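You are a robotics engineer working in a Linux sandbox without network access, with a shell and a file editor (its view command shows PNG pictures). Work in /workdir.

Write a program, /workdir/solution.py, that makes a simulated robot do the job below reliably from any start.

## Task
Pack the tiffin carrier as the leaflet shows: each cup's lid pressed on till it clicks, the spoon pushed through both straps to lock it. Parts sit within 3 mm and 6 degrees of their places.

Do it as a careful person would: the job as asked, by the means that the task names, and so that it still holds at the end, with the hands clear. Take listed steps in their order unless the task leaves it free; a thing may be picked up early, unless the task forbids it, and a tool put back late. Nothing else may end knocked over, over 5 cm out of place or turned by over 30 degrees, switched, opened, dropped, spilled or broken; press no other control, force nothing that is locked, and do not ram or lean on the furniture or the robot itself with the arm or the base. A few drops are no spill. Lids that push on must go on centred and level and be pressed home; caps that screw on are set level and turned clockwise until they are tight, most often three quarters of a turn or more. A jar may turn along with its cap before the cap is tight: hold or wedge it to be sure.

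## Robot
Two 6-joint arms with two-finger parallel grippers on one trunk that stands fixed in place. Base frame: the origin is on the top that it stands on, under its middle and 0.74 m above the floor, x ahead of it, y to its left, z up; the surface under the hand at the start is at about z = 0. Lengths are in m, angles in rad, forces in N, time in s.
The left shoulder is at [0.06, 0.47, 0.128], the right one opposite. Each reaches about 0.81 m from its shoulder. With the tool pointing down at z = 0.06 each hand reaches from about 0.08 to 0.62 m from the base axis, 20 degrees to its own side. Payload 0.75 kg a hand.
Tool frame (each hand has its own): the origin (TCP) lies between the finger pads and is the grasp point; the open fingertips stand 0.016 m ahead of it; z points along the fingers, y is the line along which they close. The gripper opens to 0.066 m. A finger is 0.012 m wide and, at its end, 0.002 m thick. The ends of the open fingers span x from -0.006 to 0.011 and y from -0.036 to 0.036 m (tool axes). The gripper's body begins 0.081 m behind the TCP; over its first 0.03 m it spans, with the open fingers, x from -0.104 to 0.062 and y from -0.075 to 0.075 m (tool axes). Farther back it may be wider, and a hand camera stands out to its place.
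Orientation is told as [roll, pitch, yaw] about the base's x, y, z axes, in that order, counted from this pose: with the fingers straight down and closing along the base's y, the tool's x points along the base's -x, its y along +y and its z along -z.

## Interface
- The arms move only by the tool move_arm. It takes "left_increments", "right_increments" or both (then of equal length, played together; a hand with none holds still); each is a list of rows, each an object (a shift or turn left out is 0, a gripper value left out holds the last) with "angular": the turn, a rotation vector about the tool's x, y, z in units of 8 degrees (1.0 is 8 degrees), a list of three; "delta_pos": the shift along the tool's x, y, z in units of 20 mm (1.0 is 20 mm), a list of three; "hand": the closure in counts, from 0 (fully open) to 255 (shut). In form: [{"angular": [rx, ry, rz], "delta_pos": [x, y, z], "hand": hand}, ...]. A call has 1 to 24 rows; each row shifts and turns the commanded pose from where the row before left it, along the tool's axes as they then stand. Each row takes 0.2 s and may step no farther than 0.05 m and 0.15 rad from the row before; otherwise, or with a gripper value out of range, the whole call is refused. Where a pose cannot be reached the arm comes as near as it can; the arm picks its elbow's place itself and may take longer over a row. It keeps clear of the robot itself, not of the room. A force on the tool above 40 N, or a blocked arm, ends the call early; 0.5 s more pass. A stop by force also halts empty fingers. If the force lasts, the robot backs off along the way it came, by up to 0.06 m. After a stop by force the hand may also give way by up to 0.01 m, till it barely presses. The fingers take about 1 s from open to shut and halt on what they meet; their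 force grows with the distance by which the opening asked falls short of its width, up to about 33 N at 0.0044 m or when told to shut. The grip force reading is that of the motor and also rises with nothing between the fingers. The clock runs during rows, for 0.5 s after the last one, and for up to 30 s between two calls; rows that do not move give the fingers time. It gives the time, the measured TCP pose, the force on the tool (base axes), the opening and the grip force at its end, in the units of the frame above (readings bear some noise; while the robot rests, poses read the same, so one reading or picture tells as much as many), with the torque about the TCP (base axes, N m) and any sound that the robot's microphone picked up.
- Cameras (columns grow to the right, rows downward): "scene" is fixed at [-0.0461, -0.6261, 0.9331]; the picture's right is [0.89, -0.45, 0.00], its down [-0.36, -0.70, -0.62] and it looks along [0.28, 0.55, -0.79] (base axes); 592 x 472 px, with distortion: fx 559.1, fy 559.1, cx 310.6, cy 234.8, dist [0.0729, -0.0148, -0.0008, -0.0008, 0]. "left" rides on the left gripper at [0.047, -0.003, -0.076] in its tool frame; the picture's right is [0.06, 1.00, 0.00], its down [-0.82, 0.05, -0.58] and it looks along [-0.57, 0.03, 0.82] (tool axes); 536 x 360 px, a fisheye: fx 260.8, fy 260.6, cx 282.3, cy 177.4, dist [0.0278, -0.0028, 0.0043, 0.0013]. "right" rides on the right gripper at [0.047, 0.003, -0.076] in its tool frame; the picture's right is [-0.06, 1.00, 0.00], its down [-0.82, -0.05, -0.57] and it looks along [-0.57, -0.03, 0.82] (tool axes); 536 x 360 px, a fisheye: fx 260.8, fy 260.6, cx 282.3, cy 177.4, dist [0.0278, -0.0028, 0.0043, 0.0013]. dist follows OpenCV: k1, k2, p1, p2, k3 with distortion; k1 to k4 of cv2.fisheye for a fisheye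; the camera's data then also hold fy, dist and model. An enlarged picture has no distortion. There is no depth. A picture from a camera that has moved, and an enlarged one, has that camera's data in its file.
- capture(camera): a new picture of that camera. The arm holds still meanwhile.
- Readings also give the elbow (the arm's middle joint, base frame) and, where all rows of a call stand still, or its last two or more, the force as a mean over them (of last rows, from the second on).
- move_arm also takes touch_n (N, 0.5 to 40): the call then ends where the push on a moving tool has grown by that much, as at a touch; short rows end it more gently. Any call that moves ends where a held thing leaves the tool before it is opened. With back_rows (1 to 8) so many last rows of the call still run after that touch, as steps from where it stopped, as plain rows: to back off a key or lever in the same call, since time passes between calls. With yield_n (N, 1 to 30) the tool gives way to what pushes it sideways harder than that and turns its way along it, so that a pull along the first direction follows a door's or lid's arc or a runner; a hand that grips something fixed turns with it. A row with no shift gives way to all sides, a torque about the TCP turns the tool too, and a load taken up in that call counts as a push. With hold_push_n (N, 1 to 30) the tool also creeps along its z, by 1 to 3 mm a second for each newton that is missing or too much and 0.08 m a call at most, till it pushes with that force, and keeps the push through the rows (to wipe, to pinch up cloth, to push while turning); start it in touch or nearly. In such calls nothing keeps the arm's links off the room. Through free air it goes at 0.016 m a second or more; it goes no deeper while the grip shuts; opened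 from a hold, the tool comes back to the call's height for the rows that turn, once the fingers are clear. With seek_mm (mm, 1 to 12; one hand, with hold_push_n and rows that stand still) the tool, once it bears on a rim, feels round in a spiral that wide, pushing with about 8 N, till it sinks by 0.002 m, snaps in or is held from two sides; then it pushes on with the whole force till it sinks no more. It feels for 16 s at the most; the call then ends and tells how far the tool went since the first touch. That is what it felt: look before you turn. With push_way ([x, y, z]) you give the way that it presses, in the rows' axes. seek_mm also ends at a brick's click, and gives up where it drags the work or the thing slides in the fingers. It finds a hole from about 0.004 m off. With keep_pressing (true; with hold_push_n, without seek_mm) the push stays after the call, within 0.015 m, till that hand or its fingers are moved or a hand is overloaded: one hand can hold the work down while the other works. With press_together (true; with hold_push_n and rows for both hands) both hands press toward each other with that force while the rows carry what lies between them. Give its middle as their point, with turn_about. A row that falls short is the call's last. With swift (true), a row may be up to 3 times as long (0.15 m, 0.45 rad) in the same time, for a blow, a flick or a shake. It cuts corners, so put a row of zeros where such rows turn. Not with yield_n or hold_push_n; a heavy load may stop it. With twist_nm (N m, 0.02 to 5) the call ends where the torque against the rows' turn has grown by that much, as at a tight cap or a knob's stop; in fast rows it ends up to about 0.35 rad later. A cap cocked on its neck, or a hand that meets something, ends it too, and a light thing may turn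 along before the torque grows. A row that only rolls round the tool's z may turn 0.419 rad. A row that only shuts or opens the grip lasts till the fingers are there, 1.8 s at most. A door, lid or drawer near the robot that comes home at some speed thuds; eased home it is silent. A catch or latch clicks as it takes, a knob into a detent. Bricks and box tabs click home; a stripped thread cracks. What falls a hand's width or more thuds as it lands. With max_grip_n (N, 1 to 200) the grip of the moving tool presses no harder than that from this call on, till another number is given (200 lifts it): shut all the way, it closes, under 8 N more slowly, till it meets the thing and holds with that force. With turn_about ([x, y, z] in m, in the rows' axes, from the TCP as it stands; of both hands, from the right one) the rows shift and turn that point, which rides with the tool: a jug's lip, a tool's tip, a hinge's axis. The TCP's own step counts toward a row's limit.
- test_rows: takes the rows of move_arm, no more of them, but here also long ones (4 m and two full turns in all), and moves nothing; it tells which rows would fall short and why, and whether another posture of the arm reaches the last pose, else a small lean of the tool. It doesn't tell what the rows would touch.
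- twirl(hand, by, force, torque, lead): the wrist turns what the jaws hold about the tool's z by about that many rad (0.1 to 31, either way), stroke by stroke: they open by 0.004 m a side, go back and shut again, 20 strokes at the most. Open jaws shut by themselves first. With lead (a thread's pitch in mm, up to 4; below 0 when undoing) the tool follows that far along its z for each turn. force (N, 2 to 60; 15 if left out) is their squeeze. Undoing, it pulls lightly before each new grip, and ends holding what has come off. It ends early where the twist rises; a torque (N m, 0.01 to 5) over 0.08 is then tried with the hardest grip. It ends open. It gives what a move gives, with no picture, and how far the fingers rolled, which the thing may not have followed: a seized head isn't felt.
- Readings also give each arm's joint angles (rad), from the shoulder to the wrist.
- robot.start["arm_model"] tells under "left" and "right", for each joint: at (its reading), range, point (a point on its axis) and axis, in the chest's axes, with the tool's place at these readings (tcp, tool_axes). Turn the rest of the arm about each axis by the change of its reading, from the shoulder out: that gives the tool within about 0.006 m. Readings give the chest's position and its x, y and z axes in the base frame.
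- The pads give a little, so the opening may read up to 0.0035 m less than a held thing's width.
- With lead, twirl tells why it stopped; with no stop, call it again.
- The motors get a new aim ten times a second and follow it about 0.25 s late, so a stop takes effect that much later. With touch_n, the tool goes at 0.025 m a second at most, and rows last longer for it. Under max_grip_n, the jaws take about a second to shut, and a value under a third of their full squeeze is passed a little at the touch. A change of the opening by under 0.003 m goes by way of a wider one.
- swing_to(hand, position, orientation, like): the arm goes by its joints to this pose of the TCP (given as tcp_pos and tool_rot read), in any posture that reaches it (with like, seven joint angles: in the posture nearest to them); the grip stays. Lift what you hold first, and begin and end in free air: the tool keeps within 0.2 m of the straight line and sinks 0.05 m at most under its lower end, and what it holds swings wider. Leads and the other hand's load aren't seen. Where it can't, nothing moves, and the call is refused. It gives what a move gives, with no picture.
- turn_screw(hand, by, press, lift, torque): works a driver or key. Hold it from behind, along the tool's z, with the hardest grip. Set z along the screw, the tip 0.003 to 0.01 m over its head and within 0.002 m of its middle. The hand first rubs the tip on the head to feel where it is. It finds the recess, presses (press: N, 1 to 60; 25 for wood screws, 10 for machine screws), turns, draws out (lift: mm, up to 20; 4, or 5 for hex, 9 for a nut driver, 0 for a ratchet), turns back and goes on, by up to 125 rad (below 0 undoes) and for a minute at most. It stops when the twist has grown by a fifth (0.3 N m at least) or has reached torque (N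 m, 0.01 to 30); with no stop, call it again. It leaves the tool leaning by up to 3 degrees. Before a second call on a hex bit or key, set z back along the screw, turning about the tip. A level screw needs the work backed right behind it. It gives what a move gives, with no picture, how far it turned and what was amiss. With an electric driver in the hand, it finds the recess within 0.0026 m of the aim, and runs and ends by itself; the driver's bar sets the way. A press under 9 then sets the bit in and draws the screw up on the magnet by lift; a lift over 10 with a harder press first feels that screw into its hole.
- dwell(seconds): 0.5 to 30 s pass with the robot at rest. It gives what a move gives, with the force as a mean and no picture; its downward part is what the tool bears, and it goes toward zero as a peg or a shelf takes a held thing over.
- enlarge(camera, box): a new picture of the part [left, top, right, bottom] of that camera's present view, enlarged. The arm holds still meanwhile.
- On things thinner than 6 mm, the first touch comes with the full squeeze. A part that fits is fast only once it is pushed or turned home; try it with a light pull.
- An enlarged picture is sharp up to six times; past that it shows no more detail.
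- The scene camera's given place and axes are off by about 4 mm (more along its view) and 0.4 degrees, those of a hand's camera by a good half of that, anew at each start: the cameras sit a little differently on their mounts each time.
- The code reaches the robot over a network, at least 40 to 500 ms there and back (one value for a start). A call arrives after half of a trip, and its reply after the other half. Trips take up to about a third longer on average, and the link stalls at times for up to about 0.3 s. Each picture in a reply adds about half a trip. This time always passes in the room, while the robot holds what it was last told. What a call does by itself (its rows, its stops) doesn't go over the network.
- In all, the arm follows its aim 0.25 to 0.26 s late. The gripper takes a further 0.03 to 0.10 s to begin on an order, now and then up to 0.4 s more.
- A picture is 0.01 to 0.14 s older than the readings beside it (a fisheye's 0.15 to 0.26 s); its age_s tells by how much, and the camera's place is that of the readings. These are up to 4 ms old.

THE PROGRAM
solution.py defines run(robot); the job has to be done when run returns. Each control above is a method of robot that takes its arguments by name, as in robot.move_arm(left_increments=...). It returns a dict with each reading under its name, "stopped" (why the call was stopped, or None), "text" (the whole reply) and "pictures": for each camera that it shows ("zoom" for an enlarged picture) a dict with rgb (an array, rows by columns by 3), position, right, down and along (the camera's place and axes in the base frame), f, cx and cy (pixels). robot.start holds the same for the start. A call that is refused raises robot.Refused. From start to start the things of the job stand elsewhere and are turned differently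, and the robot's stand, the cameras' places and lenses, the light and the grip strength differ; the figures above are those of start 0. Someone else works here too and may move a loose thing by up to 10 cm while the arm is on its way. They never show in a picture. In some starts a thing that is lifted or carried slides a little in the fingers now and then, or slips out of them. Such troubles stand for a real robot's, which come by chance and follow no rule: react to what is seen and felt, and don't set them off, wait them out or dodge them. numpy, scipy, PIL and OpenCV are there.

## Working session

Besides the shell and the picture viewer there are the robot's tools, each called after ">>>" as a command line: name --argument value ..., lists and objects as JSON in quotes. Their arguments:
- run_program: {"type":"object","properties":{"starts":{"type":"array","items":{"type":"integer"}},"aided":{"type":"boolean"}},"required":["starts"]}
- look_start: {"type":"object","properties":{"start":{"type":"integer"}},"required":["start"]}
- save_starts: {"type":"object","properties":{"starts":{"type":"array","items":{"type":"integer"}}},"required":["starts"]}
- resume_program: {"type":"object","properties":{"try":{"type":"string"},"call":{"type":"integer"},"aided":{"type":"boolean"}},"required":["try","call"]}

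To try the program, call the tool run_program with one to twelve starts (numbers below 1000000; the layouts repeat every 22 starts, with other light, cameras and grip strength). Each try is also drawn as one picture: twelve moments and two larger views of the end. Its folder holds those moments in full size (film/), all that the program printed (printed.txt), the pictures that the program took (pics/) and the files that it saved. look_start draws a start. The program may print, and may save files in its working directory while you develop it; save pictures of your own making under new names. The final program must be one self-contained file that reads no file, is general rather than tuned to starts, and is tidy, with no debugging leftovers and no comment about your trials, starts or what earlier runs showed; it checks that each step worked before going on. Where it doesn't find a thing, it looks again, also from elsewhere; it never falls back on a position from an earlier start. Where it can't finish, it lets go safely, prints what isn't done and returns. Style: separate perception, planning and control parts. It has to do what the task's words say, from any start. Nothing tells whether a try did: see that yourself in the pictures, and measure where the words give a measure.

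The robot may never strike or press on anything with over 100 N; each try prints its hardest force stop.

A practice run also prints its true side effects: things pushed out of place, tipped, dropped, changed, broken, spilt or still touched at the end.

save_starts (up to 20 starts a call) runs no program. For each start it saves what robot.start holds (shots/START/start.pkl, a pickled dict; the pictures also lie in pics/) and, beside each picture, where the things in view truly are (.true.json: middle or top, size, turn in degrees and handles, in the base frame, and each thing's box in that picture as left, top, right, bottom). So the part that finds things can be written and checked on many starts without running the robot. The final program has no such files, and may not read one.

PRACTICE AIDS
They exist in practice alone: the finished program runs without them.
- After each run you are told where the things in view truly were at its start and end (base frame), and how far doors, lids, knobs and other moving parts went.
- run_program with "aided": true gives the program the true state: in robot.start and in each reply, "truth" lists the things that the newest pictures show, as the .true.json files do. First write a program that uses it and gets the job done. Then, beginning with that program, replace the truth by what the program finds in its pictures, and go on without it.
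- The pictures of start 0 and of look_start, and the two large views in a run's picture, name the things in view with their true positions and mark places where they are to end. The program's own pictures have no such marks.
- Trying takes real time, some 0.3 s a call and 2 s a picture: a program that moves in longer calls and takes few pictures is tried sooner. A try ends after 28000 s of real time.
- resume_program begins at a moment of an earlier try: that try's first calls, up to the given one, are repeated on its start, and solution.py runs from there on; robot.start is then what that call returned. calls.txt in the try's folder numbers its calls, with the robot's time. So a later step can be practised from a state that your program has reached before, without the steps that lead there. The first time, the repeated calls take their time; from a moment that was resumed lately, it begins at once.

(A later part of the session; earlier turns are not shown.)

```bash
cd /workdir && ls . src tools exp runs v && cat src/00_head.py src/10_shapes.py
```

```text
.:
exp
pics
runs
shots
solution.py
src
start0
tools
v

exp:
an1.py
an2.py
an3.py
an4.py
an5.py
base.py
cam.py
errm.py
errm2.py
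fing.py
geo.pkl
geo.py
geo1.py
geo2.py
geo3.py
kin.py
obs.pkl
pnp.pkl
pnp.py

runs:
003_start0
004_start0
005_start0
005_start11
005_start15
005_start3
006_start16
006_start17
006_start33
007_start17
008_start0
008_start10

src:
00_head.py
10_shapes.py
20_robot.py
30_vision.py

tools:
lib.py
mont.py

v:
a.png
b.png
"""Packs a tiffin carrier: three tiers, six lidded cups, the cover and the locking spoon.

Models      shapes of the parts and of the robot, and the arms' kinematics
Perception  fits those shapes to the edges in pictures; one Kalman filter holds the
            poses of the parts and the calibration errors of the arms and cameras
Planning    grasps, set-down spots and collision-free paths
Control     follows joint paths while making up for the joints' friction
Job         the leaflet's steps, each of them checked before the next
"""
import itertools
from functools import lru_cache

import cv2
import numpy as np
from scipy.spatial import ConvexHull, cKDTree

MM = 1e-3
DEG = np.pi / 180
UP = np.array([0.0, 0.0, 1.0])
HANDS = ("left", "right")


class Setback(Exception):
    """A step did not work out this time."""


# ======================================================================================
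# Models: poses
# ======================================================================================

def rot_x(angle):
    c, s = np.cos(angle), np.sin(angle)
    return np.array([[1, 0, 0], [0, c, -s], [0, s, c]])


def rot_y(angle):
    c, s = np.cos(angle), np.sin(angle)
    return np.array([[c, 0, s], [0, 1, 0], [-s, 0, c]])


def rot_z(angle):
    c, s = np.cos(angle), np.sin(angle)
    return np.array([[c, -s, 0], [s, c, 0], [0, 0, 1]])


def rot_of(vector):
    return cv2.Rodrigues(np.asarray(vector, float))[0]


def vector_of(rot):
    sine = np.array([rot[2, 1] - rot[1, 2], rot[0, 2] - rot[2, 0], rot[1, 0] - rot[0, 1]]) / 2
    return sine if np.trace(rot) > 2.99999 else cv2.Rodrigues(rot)[0].ravel()


def pose(position=(0, 0, 0), rot=None):
    result = np.eye(4)
    result[:3, 3] = position
    if rot is not None:
        result[:3, :3] = rot
    return result


def inverse(t):
    return pose(-t[:3, 3] @ t[:3, :3], t[:3, :3].T)


def carry(t, points):
    return np.asarray(points) @ t[:3, :3].T + t[:3, 3]


def nudged(t, delta):
    """The pose shifted by delta[:3] and turned about its own origin by delta[3:]."""
    return pose(t[:3, 3] + delta[:3], rot_of(delta[3:]) @ t[:3, :3])


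def difference(t, reference):
    """The delta that nudges the reference onto t."""
    return np.r_[t[:3, 3] - reference[:3, 3], vector_of(t[:3, :3] @ reference[:3, :3].T)]


def raised(t, height):
    return pose(UP * height) @ t


def yaw_of(t):
    return np.arctan2(t[1, 0], t[0, 0])


def tilt_of(t):
    return np.arccos(np.clip(t[2, 2], -1, 1))


def levelled(t, height=None):
    """The pose turned upright by the shortest way, at the given height if there is one."""
    axis = np.cross(t[:3, 2], UP)
    rot = rot_of(axis / (norm(axis) + 1e-12) * tilt_of(t)) @ t[:3, :3]
    return pose([t[0, 3], t[1, 3], t[2, 3] if height is None else height], rot)


def lever(offset):
    """Maps a delta about one origin to the same motion about an origin at this offset."""
    result = np.eye(6)
    x, y, z = offset
    result[:3, 3:] = [[0, z, -y], [-z, 0, x], [y, -x, 0]]
    return result


def norm(vectors):
    return np.linalg.norm(vectors, axis=-1)


def unit(vectors):
    return vectors / (norm(vectors)[..., None] + 1e-12)


def wrapped(angle):
    return (angle + np.pi) % (2 * np.pi) - np.pi


def spread(across, height, tilt, turn):
    """Covariance of a delta from its standard deviations in mm and degrees."""
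    return np.diag(np.square([across * MM, across * MM, height * MM,
                              tilt * DEG, tilt * DEG, turn * DEG]))


# ======================================================================================
# Models: shapes (given in mm, kept in m)
#
# An edge sample is four vectors: its point, its tangent and the normals of the two
# faces that meet there.
# ======================================================================================

class Hull:
    """A convex solid. Only the edges of drawn solids are looked for in pictures."""

    def __init__(self, corners, drawn=True):
        corners = np.array(corners, float) * MM
        hull = ConvexHull(corners)
        self.drawn = drawn
        self.planes = np.unique(hull.equations.round(7), axis=0)
        normals = hull.equations[:, :3]
        self.ridges = np.array([
            [*corners[np.delete(hull.simplices[i], k)], normals[i], normals[j]]
            for i, neighbours in enumerate(hull.neighbors) for k, j in enumerate(neighbours)
            if j > i and normals[i] @ normals[j] < 0.9999])

    def distance(self, points):
        return (points @ self.planes[:, :3].T + self.planes[:, 3]).max(axis=1)

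    def hides(self, eye, points, margin):
        outside = self.planes[:, :3] @ eye + self.planes[:, 3] - margin
        rate = (points - eye) @ self.planes[:, :3].T + 1e-15
        crossing = -outside / rate
        enter = np.where(rate < 0, crossing, 0).max(axis=1, initial=0)
        leave = np.where(rate > 0, crossing, 1).min(axis=1, initial=1)
        return enter < leave

    def edges(self, step, eye=None):
        counts = np.maximum(1, norm(self.ridges[:, 1] - self.ridges[:, 0]) // step).astype(int)
        samples = np.repeat(self.ridges, counts, axis=0)
        share = np.concatenate([(np.arange(n) + 0.5) / n for n in counts])
        along = samples[:, 1] - samples[:, 0]
        samples[:, 0] += along * share[:, None]
        samples[:, 1] = unit(along)
        return samples


class Tube:
    """An upright ring or disc; its outside may taper to another radius at the foot."""

    def __init__(self, inner, outer, low, high, foot=None, drawn=True):
        self.inner, self.outer, self.low, self.high = np.array([inner, outer, low, high]) * MM
        self.foot = self.outer if foot is None else foot * MM
        self.drawn = drawn

    def radius_at(self, height):
        return np.interp(height, [self.low, self.high], [self.foot, self.outer])

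    def distance(self, points):
        radius, height = np.hypot(points[:, 0], points[:, 1]), points[:, 2]
        across = radius - self.radius_at(height)
        if self.inner:
            across = np.maximum(across, self.inner - radius)
        along = np.maximum(self.low - height, height - self.high)
        return np.where((across > 0) & (along > 0), np.hypot(across, along),
                        np.maximum(across, along))

    def hides(self, eye, points, margin):
        rays = points - eye + 1e-15
        ends = (np.array([[self.low - margin], [self.high + margin]]) - eye[2]) / rays[:, 2]
        enter, leave = np.clip(np.sort(ends, axis=0), 0, 1)
        nearest = np.clip(-rays[:, :2] @ eye[:2] / norm(rays[:, :2]) ** 2, enter, leave)
        spots = eye + rays * np.array([enter, nearest, leave])[..., None]
        radii = norm(spots[..., :2])
        meets = (enter < leave) & (radii < self.radius_at(spots[..., 2]) + margin).any(axis=0)
        return meets & (radii.max(axis=0) > self.inner - margin) if self.inner else meets

    def edges(self, step, eye=None):
        circles = [(self.outer, self.high, 1, 1), (self.foot, self.low, -1, 1)]
        if self.inner:
            circles.append((self.inner, self.high, 1, -1))
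        samples = []
        for radius, height, facing, outward in circles:
            angles = np.linspace(0, 2 * np.pi, int(2 * np.pi * radius / step) + 4, endpoint=False)
            radial = np.c_[np.cos(angles), np.sin(angles), 0 * angles]
            samples.append(np.stack([radial * radius + UP * height, np.cross(UP, radial),
                                     0 * radial + UP * facing, radial * outward], axis=1))
        if eye is not None and norm(eye[:2]) > self.outer:
            for side in (-1, 1):
                bearing = np.arctan2(eye[1], eye[0]) + side * np.arccos(self.outer / norm(eye[:2]))
                radial, tangent, _ = rot_z(bearing).T
                flank = unit(radial * (self.outer - self.foot) + UP * (self.high - self.low))
                samples += [[[radial * self.radius_at(z) + UP * z, flank,
                              unit(radial + tangent), unit(radial - tangent)]]
                            for z in np.arange(self.low + step, self.high - step, step)]
        return np.concatenate(samples)


class Shape:
    """A rigid union of solids."""

    def __init__(self, *solids):
        self.solids = solids
        self.skin = np.concatenate([solid.edges(4 * MM)[:, 0] for solid in solids])
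        self.low, self.high = self.skin.min(axis=0) - 2 * MM, self.skin.max(axis=0) + 2 * MM
        self.centre = (self.low + self.high) / 2
        self.radius = norm(self.skin - self.centre).max() + 2 * MM

    def gap_to(self, points, limit):
        """The least distance to these points, or the limit if that is less."""
        near = points[((points > self.low - limit) & (points < self.high + limit)).all(axis=1)]
        if not len(near):
            return limit
        return min(limit, *(solid.distance(near).min() for solid in self.solids))

    def hides(self, eye, points, margin):
        """Which points the shape, grown by the margin, hides from the eye."""
        hidden = np.zeros(len(points), bool)
        near = norm(np.cross(unit(points - eye), self.centre - eye)) < self.radius + margin
        if near.any():
            for solid in self.solids:
                if solid.distance(eye[None])[0] > margin + 2 * MM:
                    hidden[near] |= solid.hides(eye, points[near], margin)
        return hidden

    def outline(self, eye, step, creases):
        """The edge samples that the eye sees; sharp edges inside the contour are optional."""
        samples = np.concatenate([s.edges(step, eye) for s in self.solids if s.drawn])
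        to_eye = unit(eye - samples[:, 0])
        facing = np.einsum("nij,nj->ni", samples[:, 2:], to_eye) > 0
        seen = facing[:, 0] != facing[:, 1]
        if creases:
            seen |= facing.all(axis=1) & ((samples[:, 2] * samples[:, 3]).sum(axis=1) < 0.5)
        samples = samples[seen & (abs((samples[:, 1] * to_eye).sum(axis=1)) < 0.98)]
        return samples[~self.hides(eye, samples[:, 0], -0.3 * MM)]


def box(xs, ys, zs, drawn=True):
    return Hull(list(itertools.product(xs, ys, zs)), drawn)


def lugs(zs):
    return [box((sx * 62, sx * 74), (sy * 12, sy * 15), zs) for sx in (-1, 1) for sy in (-1, 1)]


def strap(side):
    xs = (side * 66, side * 69)
    profile = [(11, 3), (11, 193.5), (4, 203.3)]
    return Hull([(x, sy * y, z) for x in xs for y, z in profile for sy in (-1, 1)])


def tier(*filling):
    return Shape(Tube(61.7, 64.4, 6, 62, foot=63.7), Tube(0, 59, 0, 3, drawn=False),
                 *lugs((40, 52)), *filling)


def cover():
    ring = [(4.3 * np.cos(a), 4.3 * np.sin(a)) for a in np.arange(10) * np.pi / 5]
    bar = Hull([(u, y, 45.5 + v) for u, v in ring for y in (-36, 36)])
    legs = [Hull([(u, y + v, z) for u, v in ring for z in (9, 40)]) for y in (-40, 40)]
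    rails = [box((-60, 60), (side * 6.5, side * 9), (8, 12)) for side in (-1, 1)]
    return Shape(Tube(0, 64.2, 6, 9), Tube(0, 60.5, 0, 6, drawn=False), bar, *legs, *rails,
                 *lugs((8, 20)))


def spoon():
    def blade(*stations):
        return Hull([(x, side * y, z) for x, y in stations for side in (-1, 1) for z in (-1.4, 1.4)])
    bowl = Hull([(96.5 + 23 * np.cos(a) * np.cos(b), 15.7 * np.sin(a) * np.cos(b), 3.2 * np.sin(b))
                 for a in np.arange(28) * np.pi / 14 for b in (-1.1, -0.4, 0, 0.4, 1.1)])
    return Shape(blade((-119.5, 2), (-110, 5), (41, 5)), blade((41, 8.3), (75, 5)), bowl)


CUP = Shape(Tube(24.9, 27.2, 1, 32, foot=25), Tube(0, 24.2, 0, 21.6, drawn=False))
SHAPES = {
    "frame": Shape(Tube(0, 69, 0, 5), Tube(61, 64.7, 5, 10), strap(1), strap(-1)),
    "rice tier": tier(Tube(0, 61.7, 3, 47, drawn=False)),
    "empty tier": tier(),
    "pickle cup": CUP,
    "chutney cup": CUP,
    "lid": Shape(Tube(0, 27.1, 5.5, 7.5), Tube(0, 24.5, 0, 5.5, drawn=False), Tube(0, 6.2, 7, 20)),
    "cover": cover(),
    "spoon": spoon(),
    "spoon rest": Shape(box((-95, 45), (-14, 14), (0, 4)), box((-93, -83), (-13.5, 13.5), (3, 12)),
                        box((31, 41), (-13.5, 13.5), (3, 12))),
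}
```

```bash
cd /workdir && cat src/20_robot.py src/30_vision.py tools/lib.py tools/mont.py
```

```text
# ======================================================================================
# Models: the robot
#
# Joint vectors hold waist, shoulder, elbow, forearm roll, wrist pitch and wrist roll,
# with the right arm's signs for both arms.
# ======================================================================================

UPPER_ARM, UPPER_ARM_BEND, FOREARM, HAND_LENGTH = 0.3059, 0.1961, 0.3, 0.1998
JOINT_LOW = np.array([-3.05, -1.81, 0.035, -3.05, -1.83, -3.05])
JOINT_HIGH = np.array([3.05, 1.22, 3.10, 3.05, 2.19, 3.05])
TOOL_DOWN = np.diag([-1.0, 1.0, -1.0])
FINGERTIP = np.array([2.5, 0, 16]) * MM
FULL_OPENING = 66 * MM


def finger(side):
    """A finger, in tool axes but with y counted from its pad."""
    def slab(*sections, drawn):
        return Hull([(x, side * y, z) for z, xs, ys in sections for x in xs for y in ys], drawn)
    return Shape(slab((16, (-3.5, 7.5), (0, 1.5)), (-34, (-20.5, 19.5), (4.4, 23.5)), drawn=True),
                 slab((-31, (-20, 19), (4, 23)), (-47, (-25, 30), (5, 26)),
                      (-62, (-28, 30), (6, 26)), (-77, (-20, 22), (6, 26)), drawn=False))


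FINGERS = {side: finger(side) for side in (-1, 1)}
PALM = Shape(box((-24, 27), (-76, 76), (-110, -76)), box((20, 62), (-13, 13), (-97, -71)),
             box((-116, -30), (-26, 26), (-142, -94)), box((-42, 30), (-32, 32), (-225, -85)))
UPPER_ARM_SHAPE = Shape(box((-22, 22), (-30, 30), (0, 320)), box((-22, 85), (-45, 45), (265, 330)))
FOREARM_SHAPE = Shape(box((-28, 28), (-40, 40), (-25, 325)))
ARM_BASE = Shape(Tube(0, 72, 0, 160), Tube(0, 108, 0, 14), box((-200, 0), (-50, 50), (0, 50)))
HEAD_POLE = Shape(Tube(0, 42, 0, 85), Tube(0, 22, 0, 560), Tube(0, 85, 540, 760))


def link_poses(joints):
    """Upper arm, forearm and tool, seen from the shoulder."""
    upper = rot_z(joints[0]) @ rot_y(joints[1])
    fore = upper @ rot_y(joints[2])
    tool = fore @ rot_z(joints[3]) @ rot_y(joints[4]) @ rot_z(joints[5])
    elbow = upper @ rot_y(UPPER_ARM_BEND)[:, 2] * UPPER_ARM
    tcp = elbow + fore[:, 2] * FOREARM + tool[:, 2] * HAND_LENGTH
    return pose(rot=upper), pose(elbow, fore), pose(tcp, tool)


def joints_for(tool):
    """The elbow-up joints for a tool pose seen from the shoulder; stretched if too far."""
    wrist = tool[:3, 3] - tool[:3, 2] * HAND_LENGTH
    waist = np.arctan2(wrist[1], wrist[0])
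    cosine = (wrist @ wrist - UPPER_ARM ** 2 - FOREARM ** 2) / (2 * UPPER_ARM * FOREARM)
    bend = np.arccos(np.clip(cosine, -1, 1))
    lean = (np.arctan2(norm(wrist[:2]), wrist[2])
            - np.arctan2(FOREARM * np.sin(bend), UPPER_ARM + FOREARM * np.cos(bend)))
    m = (rot_z(waist) @ rot_y(lean + bend)).T @ tool[:3, :3]
    return np.array([waist, lean - UPPER_ARM_BEND, bend + UPPER_ARM_BEND,
                     np.arctan2(m[1, 2], m[0, 2]), np.arccos(np.clip(m[2, 2], -1, 1)),
                     np.arctan2(m[2, 1], -m[2, 0])])


def joint_torques(joints, forces):
    """The torques from forces that act on the given links (0 to 2) at the given points."""
    upper, fore, tool = link_poses(joints)
    wrist = carry(fore, UP * FOREARM)
    axes = np.array([UP, upper[:3, 1], upper[:3, 1], fore[:3, 2],
                     fore[:3, :3] @ rot_z(joints[3])[:, 1], tool[:3, 2]])
    origins = np.array([0 * UP, 0 * UP, fore[:3, 3], wrist, wrist, wrist])
    torques = np.zeros(6)
    for link, point, force in forces:
        count = (2, 3, 6)[link]
        arms = carry((upper, fore, tool)[link], point) - origins
        torques[:count] += (np.cross(arms, force) * axes).sum(axis=1)[:count]
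    return torques


def gravity_torques(joints):
    return joint_torques(joints, [(0, [0.03, 0, 0.15], -7.8 * UP), (1, [0, 0, 0.15], -7.4 * UP),
                                  (2, [0, 0, -0.12], -7.4 * UP)])


class Limb:
    """An arm as the program knows it: its readings and the errors found in them.

    The errors are joint offsets, the joints' sag under gravity, and the deltas of the
    shoulder and of the camera's mount.
    """

    DOUBT = np.diag(np.square([0.03] * 6 + [1e-6, 0.002, 0.003, 0.015, 0.015, 1e-6]
                              + [0.005] * 3 + [0.01] * 3 + [0.002] * 3 + [0.004] * 3))

    def __init__(self, name, start, camera):
        model = start["arm_model"][name]
        self.name = name
        self.shoulder = pose(np.add(start["chest position"], model["point"][1]))
        self.errors = np.zeros(len(self.DOUBT))
        self.read(start)
        self.mount = inverse(self.read_tool(self.joints)) @ camera

    def read(self, reply):
        roll, pitch, yaw = reply[self.name + "_tool_rot"]
        tool = pose(reply[self.name + "_tcp_pos"], rot_z(yaw) @ rot_y(pitch) @ rot_x(roll) @ TOOL_DOWN)
        self.joints = joints_for(inverse(self.shoulder) @ tool)
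        self.opening = reply[self.name + "_grip_width"]

    def read_camera(self, camera):
        self.joints = joints_for(inverse(self.shoulder) @ camera @ inverse(self.mount))

    def read_tool(self, joints):
        """The tool pose that the robot itself reckons from these readings."""
        return self.shoulder @ link_poses(joints)[2]

    def slack(self, joints):
        return self.errors[:6] + self.errors[6:12] * cached_gravity(tuple(joints.round(2)))

    def links(self, joints=None):
        joints = self.joints if joints is None else joints
        shoulder = nudged(self.shoulder, self.errors[12:18])
        return [shoulder @ link for link in link_poses(joints + self.slack(joints))]

    def pose(self, joints=None):
        """Where the tool truly is at these readings."""
        return self.links(joints)[2]

    def camera(self):
        return self.pose() @ nudged(self.mount, self.errors[18:])

    def solve(self, tool):
        """The readings at which the tool truly has this pose, if it is within reach."""
        true = joints_for(inverse(nudged(self.shoulder, self.errors[12:18])) @ tool)
        return true - self.slack(true - self.slack(true))

    def shapes(self, joints=None, opening=None):
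        """The moving links with their poses; the fingers come last."""
        upper, fore, tool = self.links(joints)
        half = (self.opening if opening is None else opening) / 2
        return [(UPPER_ARM_SHAPE, upper), (FOREARM_SHAPE, fore), (PALM, tool),
                *((shape, tool @ pose([0, side * half, 0])) for side, shape in FINGERS.items())]

    def base(self):
        return ARM_BASE, levelled(self.shoulder, 0)

    def correct(self, change):
        self.errors = self.errors + change

    def sensitivity(self, quantity):
        """How the delta of a pose, given as a function, depends on the errors."""
        errors, reference, columns = self.errors, quantity(), []
        for change in np.eye(len(errors)) * 1e-5:
            self.errors = errors + change
            columns.append(difference(quantity(), reference) / 1e-5)
        self.errors = errors
        return np.array(columns).T


@lru_cache(maxsize=4096)
def cached_gravity(joints):
    return gravity_torques(np.array(joints))


# ======================================================================================
# Perception: pictures and their edges
# ======================================================================================

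def camera_pose(data):
    u, _, v = np.linalg.svd(np.array([data["right"], data["down"], data["along"]], float).T)
    return pose(data["position"], u @ v)


class Lens:
    """Maps between camera axes and pixels."""

    def __init__(self, data):
        self.focal = np.array([data["f"], data.get("fy", data["f"])])
        self.centre = np.array([data["cx"], data["cy"]]) - 0.5
        self.size = np.array(data["rgb"].shape[1::-1])
        self.model = data.get("model")
        self.dist = np.array(data.get("dist", np.zeros(5)), float)

    def project(self, points):
        k = self.dist
        if self.model == "fisheye":
            radius = norm(points[..., :2]) + 1e-12
            angle = np.arctan2(radius, points[..., 2])
            a2 = np.minimum(angle ** 2, 2.5)
            gain = angle * (1 + a2 * (k[0] + a2 * (k[1] + a2 * (k[2] + a2 * k[3])))) / radius
            return points[..., :2] * gain[..., None] * self.focal + self.centre
        flat = points[..., :2] / np.maximum(points[..., 2:], 1e-3)
        if self.model:
            r2 = np.minimum((flat ** 2).sum(axis=-1, keepdims=True), 1.0)
            skew = k[[3, 2]]
            gain = 1 + r2 * (k[0] + r2 * (k[1] + r2 * k[4])) + 2 * (flat @ skew)[..., None]
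            flat = flat * gain + r2 * skew
        return flat * self.focal + self.centre

    def rays(self, pixels):
        flat = ((np.asarray(pixels, float) - self.centre) / self.focal)[:, None]
        if self.model:
            undistort = cv2.fisheye.undistortPoints if self.model == "fisheye" else cv2.undistortPoints
            flat = undistort(flat, np.eye(3), self.dist)
        return np.c_[flat[:, 0], np.ones(len(flat))]

    def shows(self, pixels, border=4):
        inside = ((pixels > border) & (pixels < self.size - 1 - border)).all(axis=-1)
        if self.model == "fisheye":
            inside &= norm((pixels - self.centre) / self.focal) < 1.08
        return inside


def sample(image, pixels):
    """Bilinear values of an image at a list of pixels."""
    pixels = np.clip(pixels, 0, np.array(image.shape[1::-1]) - 1.001)
    (u, v), (a, b) = pixels.astype(int).T, (pixels % 1).T
    return ((image[v, u].T * (1 - a) + image[v, u + 1].T * a) * (1 - b)
            + (image[v + 1, u].T * (1 - a) + image[v + 1, u + 1].T * a) * b).T


class Picture:
    """A picture from the named camera, with its edge points, their normals and weights."""

    def __init__(self, data, camera):
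        self.camera, self.rgb = camera, data["rgb"]
        self.lens, self.read_pose = Lens(data), camera_pose(data)
        smooth = cv2.GaussianBlur(self.rgb.astype(np.float32), (0, 0), 0.9)
        gx, gy = cv2.Scharr(smooth, -1, 1, 0) / 32, cv2.Scharr(smooth, -1, 0, 1) / 32
        xx, xy, yy = ((a * b).sum(axis=2) for a, b in ((gx, gx), (gx, gy), (gy, gy)))
        slope = np.sqrt((xx + yy + np.hypot(xx - yy, 2 * xy)) / 2)
        grain = max(0.3, np.percentile(slope[slope > 0][::7], 35))
        rows, columns = np.nonzero(slope > 2 * grain)
        angles = np.arctan2(2 * xy[rows, columns], (xx - yy)[rows, columns]) / 2
        spots, normals = np.c_[columns, rows], np.c_[np.cos(angles), np.sin(angles)]
        here = slope[rows, columns]
        far_back, back, ahead, far_ahead = (sample(slope, spots + normals * d) for d in (-3, -1, 1, 3))
        weights = np.minimum(1, (here - np.minimum(far_back, far_ahead)) / (4 * grain))
        keep = (here > back) & (here >= ahead) & (weights > 0.35)
        offsets = (ahead - back)[keep] / (2 * (2 * here - ahead - back)[keep])
        self.normals, self.weights = normals[keep], weights[keep]
        self.spots = spots[keep] + self.normals * offsets[:, None]
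        self.tree = cKDTree(self.spots)


def mosaic(tiles):
    """One picture made of enlarged parts of the same view."""
    focal = min(tile["f"] for tile in tiles)
    lenses = [Lens(tile) for tile in tiles]
    low = np.min([-lens.centre / lens.focal for lens in lenses], axis=0) * focal
    high = np.max([(lens.size - lens.centre) / lens.focal for lens in lenses], axis=0) * focal
    size = tuple((high - low).astype(int).tolist())
    total, weight = 0, 1e-6
    for tile, lens in zip(tiles, lenses):
        scale = focal / tile["f"]
        warp = np.c_[np.eye(2) * scale, -low - lens.centre * scale]
        ramps = [np.clip(np.minimum(np.arange(n), np.arange(n)[::-1]) - 2, 0, 30) for n in lens.size]
        share = cv2.warpAffine(np.outer(ramps[1], ramps[0]).astype(np.float32), warp, size)[..., None]
        total = total + share * cv2.warpAffine(tile["rgb"], warp, size, flags=cv2.INTER_CUBIC)
        weight = weight + share
    return {**tiles[0], "rgb": (total / weight).round().astype(np.uint8),
            "f": focal, "cx": 0.5 - low[0], "cy": 0.5 - low[1]}


class EdgeMap:
    """A grid that tells how well an edge of each direction is borne out at each place."""

    BINS = 12

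    def __init__(self, spots, normals, weights, low, high, cell):
        self.low, self.cell = low, cell
        self.size = np.maximum(2, ((high - low) / cell).astype(int) + 2)
        inside = np.flatnonzero(((spots > low) & (spots < high)).all(axis=1))
        inside = inside[np.argsort(weights[inside])]
        u, v = ((spots[inside] - low) / cell + 0.5).astype(int).T
        grid = np.zeros((self.BINS, self.size[1], self.size[0]), np.float32)
        grid[self.bin_of(normals[inside]), v, u] = weights[inside]
        self.grid = np.maximum(grid, 0.7 * np.maximum(np.roll(grid, 1, 0), np.roll(grid, -1, 0)))
        for layer in self.grid:
            layer[:] = np.minimum(1, 2.1 * cv2.GaussianBlur(layer, (0, 0), 0.9))
            layer -= 0.7 * cv2.blur(layer, (13, 13))
            layer[[0, -1]] = layer[:, [0, -1]] = 0

    def bin_of(self, normals):
        turns = np.arctan2(normals[..., 1], normals[..., 0]) / np.pi
        return np.rint(turns * self.BINS).astype(int) % self.BINS

    def support(self, spots, normals):
        cells = np.clip(((spots - self.low) / self.cell + 0.5).astype(np.int32), 0, self.size - 1)
        return self.grid[self.bin_of(normals), cells[..., 1], cells[..., 0]]

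    def sweep(self, offsets, normals):
        """The mean support of a flat template, for its origin in every cell."""
        total = np.zeros(self.grid.shape[1:], np.float32)
        height, width = total.shape
        for (u, v), k in zip(np.rint(offsets / self.cell).astype(int), self.bin_of(normals)):
            if abs(u) < width and abs(v) < height:
                total[max(0, -v):height - max(0, v), max(0, -u):width - max(0, u)] += \
                    self.grid[k, max(0, v):height + min(0, v), max(0, u):width + min(0, u)]
        return total / len(offsets)


# ======================================================================================
# Perception: fitting outlines
# ======================================================================================

def visible_outline(shape, place, picture, camera, screens):
    """The edge samples of a placed shape that the picture shows past the screens.

    A screen is a shape, its pose and a margin. Also gives the share of the outline shown.
    """
    eye = carry(inverse(place), camera[:3, 3])
    pixel = max(norm(eye - shape.centre), 0.05) / picture.lens.focal[0]
    samples = shape.outline(eye, np.clip(4 * pixel, 2 * MM, 5 * MM), pixel < 0.65 * MM)
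    samples = samples @ place[:3, :3].T
    samples[:, 0] += place[:3, 3]
    count = max(1, len(samples))
    samples = samples[picture.lens.shows(picture.lens.project(carry(inverse(camera), samples[:, 0])))]
    for screen, where, margin in screens:
        if len(samples):
            back = inverse(where)
            samples = samples[~screen.hides(carry(back, camera[:3, 3]), carry(back, samples[:, 0]), margin)]
    return samples, len(samples) / count


class Fit:
    """Finds the delta, about an origin, that lays edge samples onto a picture's edges.

    `quality` is the share of samples that met an edge. `rows @ delta = values` is what
    the picture says, scaled to unit noise.
    """

    def __init__(self, picture, camera, samples, origin, doubt):
        self.picture, self.view = picture, inverse(camera)
        self.samples, self.origin = samples, origin
        self.doubt = doubt + spread(0.05, 0.05, 0.02, 0.02)
        self.pixel = np.median(norm(samples[:, 0] - camera[:3, 3])) / picture.lens.focal[0]
        self.tolerance = np.hypot(0.6, 0.25 * MM / self.pixel)
        self.delta = np.zeros(6)
        self.search()
        self.refine()

    def projection(self, delta):
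        """Pixels, outward normals and the pixels' derivatives by the delta."""
        def project(points):
            return self.picture.lens.project(carry(self.view, points))
        rot = rot_of(delta[3:])
        arms = (self.samples[:, 0] - self.origin) @ rot.T
        points = self.origin + delta[:3] + arms
        pixels = project(points)
        by_shift = np.stack([project(points + e * 1e-6) - pixels for e in np.eye(3)], axis=2) / 1e-6
        tangents = np.einsum("nij,nj->ni", by_shift, self.samples[:, 1] @ rot.T)
        outward = np.einsum("nij,nj->ni", by_shift, self.samples[:, 2:].sum(axis=1) @ rot.T)
        normals = unit(tangents[:, ::-1] * [1, -1])
        normals *= np.where((normals * outward).sum(axis=1) < 0, -1, 1)[:, None]
        return pixels, normals, np.concatenate([by_shift, np.cross(arms[:, None], by_shift)], axis=2)

    def search(self):
        """Tries deltas drawn from the doubt, narrowing down on ever finer edge maps."""
        random = np.random.default_rng(0)
        root = np.linalg.cholesky(self.doubt)
        some = random.permutation(len(self.samples))[:220]
        pixels, normals, slopes = (a[some] for a in self.projection(self.delta))
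        across = np.einsum("ni,nij->nj", normals, slopes) @ root
        powers, axes = np.linalg.eigh(across.T @ across / len(across))
        reach = np.sqrt(np.maximum(powers, 1e-9))
        if reach[-1] < 0.7 * self.tolerance:
            return
        root = root @ axes
        low = np.maximum(pixels.min(axis=0) - 6 * reach[-1] - 12, -12)
        high = np.minimum(pixels.max(axis=0) + 6 * reach[-1] + 12, self.picture.lens.size + 12)
        finest = 1.5 * self.tolerance
        cell, best = max(finest, reach[-1] / 4), np.zeros(6)
        trials = np.r_[[best], 1.4 * random.normal(size=(1500, 6))]
        for _ in range(8):
            edges = EdgeMap(self.picture.spots, self.picture.normals, self.picture.weights, low, high, cell)
            for width in (1.0, 0.5):
                moved = pixels + ((trials - best) @ (slopes @ root).reshape(-1, 6).T).reshape(len(trials), -1, 2)
                scores = edges.support(moved, normals).mean(axis=1) - 0.004 * (trials ** 2).sum(axis=1)
                elite = trials[np.argsort(-scores)[:24]]
                steps = random.normal(size=(480, 6)) * np.minimum(0.6, width * cell / reach)
                trials = np.r_[elite, np.repeat(elite, 20, axis=0) + steps]
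            best = trials[0]
            self.delta = root @ best
            if cell <= finest:
                break
            cell = max(finest, cell / 1.7)
            pixels, normals, slopes = (a[some] for a in self.projection(self.delta))

    def offsets(self, pixels, normals, window):
        """The distance along each normal to the nearest edge of like direction, or inf."""
        picture = self.picture
        gaps, found = picture.tree.query(pixels, k=8, distance_upper_bound=window + 0.7)
        found = np.minimum(found, len(picture.spots) - 1)
        alike = abs(np.einsum("nkj,nj->nk", picture.normals[found], normals)) > 0.92
        costs = np.where(alike, gaps + 2 * self.tolerance * (1 - picture.weights[found]), np.inf)
        chosen = found[np.arange(len(found)), costs.argmin(axis=1)]
        along = ((picture.spots[chosen] - pixels) * normals).sum(axis=1)
        return np.where(np.isfinite(costs.min(axis=1)), along, np.inf), picture.weights[chosen]

    def refine(self):
        """Robust least squares, with the outline's apparent swelling as a seventh unknown."""
        prior = np.zeros((7, 7))
        prior[:6, :6] = np.linalg.inv(self.doubt)
        prior[6, 6] = (0.5 * self.tolerance) ** -2
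        state = np.r_[self.delta, 0]
        for window in np.array([4, 3, 3, 2.5, 2.5]) * self.tolerance:
            pixels, normals, slopes = self.projection(state[:6])
            offsets, strengths = self.offsets(pixels + normals * state[6], normals, window)
            met = np.isfinite(offsets)
            design = np.c_[np.einsum("ni,nij->nj", normals, slopes), np.ones(len(met))][met]
            weights = strengths[met] / (self.tolerance ** 2 + offsets[met] ** 2) / (1 + met.sum() / 80)
            information = design.T @ (design * weights[:, None])
            pull = design.T @ (weights * offsets[met]) + information @ state
            state = np.linalg.solve(information + prior, pull)
        self.delta = state[:6]
        self.hits = (abs(offsets) < 1.6 * self.tolerance) * np.minimum(1, 1.5 * strengths)
        self.quality = self.hits.mean()
        coupling = information[:6, 6] / (information[6, 6] + prior[6, 6])
        powers, axes = np.linalg.eigh(information[:6, :6] - np.outer(coupling, information[6, :6]))
        roots = np.sqrt(np.maximum(powers, 1e-3))
        self.rows = axes.T * roots[:, None]
        self.values = axes.T @ (pull[:6] - coupling * pull[6]) / roots


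import glob,sys,pickle,json,time,os
sys.path.insert(0,'/workdir/tools')
from mont import mont
for _f in sorted(glob.glob('/workdir/src/[0-8]*.py')): exec(compile(open(_f).read(),_f,'exec'))
np.set_printoptions(precision=2,suppress=True,linewidth=200)
def loadpic(f):
    d=json.load(open(f[:-4]+'.json')); d['rgb']=cv2.imread(f)[...,::-1].copy(); return d
KIND={'tiffin frame':'frame','tiffin cover':'cover','locking spoon':'spoon','cup lid':'lid'}
def truth_pose(t):
    k=KIND.get(t['name'],t['name'])
    return k,pose(t['centre'][:2]+[0.0134 if k=='spoon' else t['foot_top_z'][0]],rot_z(t['yaw']*DEG))
def shot(s):
    return pickle.load(open(f'/workdir/shots/{s}/start.pkl','rb')),json.load(open(f'/workdir/shots/{s}/pics/000_scene.true.json'))['things']
def dots(im,uv,col=(0,255,255),k=1):
    for u in uv:
        if abs(u).max()<5000: cv2.circle(im,(int((u[0]+.5)*k*16-8),int((u[1]+.5)*k*16-8)),12,col,-1,cv2.LINE_AA,4)
def bgr(rgb,k=1,gain=1.0): return cv2.resize(np.clip(rgb[...,::-1]*float(gain),0,255).astype(np.uint8),None,fx=k,fy=k,interpolation=cv2.INTER_CUBIC if k>=1 else cv2.INTER_AREA)
import sys,cv2,numpy as np
def mont(ims,cols,scale=1.0,labels=None):
    ims=[cv2.resize(i,None,fx=scale,fy=scale,interpolation=cv2.INTER_AREA if scale<1 else cv2.INTER_CUBIC) for i in ims]
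    h=max(i.shape[0] for i in ims); w=max(i.shape[1] for i in ims)
    rows=(len(ims)+cols-1)//cols
    out=np.zeros((rows*h,cols*w,3),np.uint8)
    for k,i in enumerate(ims):
        if i.ndim==2: i=cv2.cvtColor(i,cv2.COLOR_GRAY2BGR)
        i=i.copy()
        if labels: cv2.putText(i,labels[k],(3,14),0,0.45,(0,255,255),1)
        out[(k//cols)*h:(k//cols)*h+i.shape[0],(k%cols)*w:(k%cols)*w+i.shape[1]]=i
    return out
if __name__=='__main__':
    out,cols,scale=sys.argv[1],int(sys.argv[2]),float(sys.argv[3])
    fs=sys.argv[4:]
    cv2.imwrite(out,mont([cv2.imread(f) for f in fs],cols,scale,['/'.join(f.split('/')[-3::2])[-24:-4] for f in fs]))
```

```bash
cd /workdir && cat exp/base.py && cat solution.py | tail -60
```

```text
import numpy as np, pickle, time
from scipy.spatial.transform import Rotation as Rot
R0=np.diag([-1.,1,-1])
def rotm(rpy): return Rot.from_euler('xyz',rpy).as_matrix()@R0
LOG=[]
def call(robot,name,**kw):
    t=time.time()
    r=getattr(robot,name)(**kw)
    d={k:v for k,v in r.items() if k!='pictures'}
    d['pictures']={c:{k:v for k,v in p.items() if k!='rgb'} for c,p in r.get('pictures',{}).items()}
    LOG.append((name,kw,d,time.time()-t))
    return r
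def save(robot):
    pickle.dump((robot.start,LOG),open('log.pkl','wb'))
def rows(p0,Ra,p1,Rb,step=0.03,turn=0.12,n=None):
    rv=Rot.from_matrix(Ra.T@Rb).as_rotvec()
    n=n or max(1,int(np.ceil(max(np.linalg.norm(p1-p0)/step,np.linalg.norm(rv)/turn))))
    out=[];R=Ra
    for i in range(n):
        out.append(dict(delta_pos=(R.T@(p1-p0)/n/0.02).tolist(),angular=(np.degrees(rv/n)/8).tolist()))
        R=R@Rot.from_rotvec(rv/n).as_matrix()
    return out
class A:
    def __init__(s,robot,h):
        s.robot=robot;s.h=h;s.p=np.array(robot.start[h+'_tcp_pos']);s.R=rotm(robot.start[h+'_tool_rot'])
    def go(s,p,R=None,n=None,still=0,hand=None,**kw):
        R=s.R if R is None else R; p=np.array(p,float)
        rr=rows(s.p,s.R,p,R,n=n)+[{'delta_pos':[0,0,0]}]*still
        if hand is not None: rr[0]['hand']=hand
        for i in range(0,len(rr),24): r=call(s.robot,'move_arm',**{s.h+'_increments':rr[i:i+24]},**kw)
        s.p,s.R=p,R
        LOG[-1][2]['cmd']=(p,R)
        if r['stopped']: print('stopped',r['stopped'])
        return r
    for i in range(n):
        out.append(dict(delta_pos=(R.T@(p1-p0)/n/0.02).tolist(),angular=(np.degrees(rv/n)/8).tolist()))
        R=R@Rot.from_rotvec(rv/n).as_matrix()
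    return out
class A:
    def __init__(s,robot,h):
        s.robot=robot;s.h=h;s.p=np.array(robot.start[h+'_tcp_pos']);s.R=rotm(robot.start[h+'_tool_rot'])
    def go(s,p,R=None,n=None,still=0,hand=None,**kw):
        R=s.R if R is None else R; p=np.array(p,float)
        rr=rows(s.p,s.R,p,R,n=n)+[{'delta_pos':[0,0,0]}]*still
        if hand is not None: rr[0]['hand']=hand
        for i in range(0,len(rr),24): r=call(s.robot,'move_arm',**{s.h+'_increments':rr[i:i+24]},**kw)
        s.p,s.R=p,R
        LOG[-1][2]['cmd']=(p,R)
        if r['stopped']: print('stopped',r['stopped'])
        return r
L1=0.3059; A1=0.1961; L2=0.3; L3=0.1998
def Rx(a): c,s=np.cos(a),np.sin(a); return np.array([[1,0,0],[0,c,-s],[0,s,c]])
def Ry(a): c,s=np.cos(a),np.sin(a); return np.array([[c,0,s],[0,1,0],[-s,0,c]])
def Rz(a): c,s=np.cos(a),np.sin(a); return np.array([[c,-s,0],[s,c,0],[0,0,1]])
SH={'left':np.array([0.06,0.47,0.128]),'right':np.array([0.06,-0.47,0.128])}
SG={'left':np.array([-1,1,1,-1,1,-1]),'right':np.ones(6)}
def qread(r,h): return np.array(r[h+'_joint angles'])[[0,1,3,4,5,6]]*SG[h]
def fk(q,h):
    B=Rz(q[0]); e=SH[h]+B@Ry(q[1]+A1)[:,2]*L1
    F=B@Ry(q[1]+q[2]); w=e+F[:,2]*L2
    R=F@Rz(q[3])@Ry(q[4])@Rz(q[5])
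    return w+R[:,2]*L3,R
def ik(p,R,h):
    w=p-R[:,2]*L3-SH[h]; q0=np.arctan2(w[1],w[0]); r=np.hypot(w[0],w[1]); d=np.hypot(r,w[2])
    e=np.arccos(np.clip((d*d-L1*L1-L2*L2)/(2*L1*L2),-1,1))
    a=np.arctan2(r,w[2])-np.arctan2(L2*np.sin(e),L1+L2*np.cos(e))
    M=(Rz(q0)@Ry(a+e)).T@R
    return np.array([q0,a-A1,e+A1,np.arctan2(M[1,2],M[0,2]),np.arccos(M[2,2]),np.arctan2(M[2,1],-M[2,0])])
def run(robot):
    rng=np.random.default_rng(int(robot.start['left_tcp_pos'][1]*1000))
    cur={}
    for h,y in (('left',0.4),('right',-0.4)):
        call(robot,'swing_to',hand=h,position=[0.3,y,0.3],orientation=[0,0,0]); cur[h]=ik(np.array([0.3,y,0.3]),R0,h)
    for i in range(70):
        kw={};tg={}
        for h in cur:
            sg=1 if h=='left' else -1
            while True:
                if i%3==0:
                    ang=-sg*rng.uniform(-0.1,0.3); r=rng.uniform(0.18,0.58); z=rng.uniform(0.12 if h=='left' else 0.22,0.3)
                    q=ik(SH[h]*[1,1,0]+[r*np.cos(ang),r*np.sin(ang),z],Rz(ang)@Ry(-rng.uniform(-0.1,0.4))@Rx(rng.uniform(-0.2,0.2))@Rz(rng.uniform(-1.5,1.5))@R0,h)
                else: q=cur[h]+rng.choice([-1,1],6)*rng.uniform(0.04,0.06,6)
                p=fk(q,h)[0]
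                if q[2]>0.65 and q[4]<2.1 and p[2]>(0.1 if h=='left' else 0.2) and p[0]<(0.62 if h=='left' else 0.5): break
            tg[h]=q
        n=max(2,int(max(abs(tg[h]-cur[h]).max() for h in cur)/0.09)+1); n=min(n,21)
        for h in cur:
            P=[fk(cur[h]+(tg[h]-cur[h])*k/n,h) for k in range(n+1)]
            kw[h+'_increments']=[rows(*P[k],*P[k+1],n=1)[0] for k in range(n)]+[{'delta_pos':[0,0,0]}]*(i%2*2)
        try: r=call(robot,'move_arm',**kw)
        except robot.Refused as e: print(e); continue
        LOG[-1][2]['cmd']=(dict(cur),tg); cur=dict(tg)
        if r['stopped']: print(r['stopped']); break
    save(robot)
```

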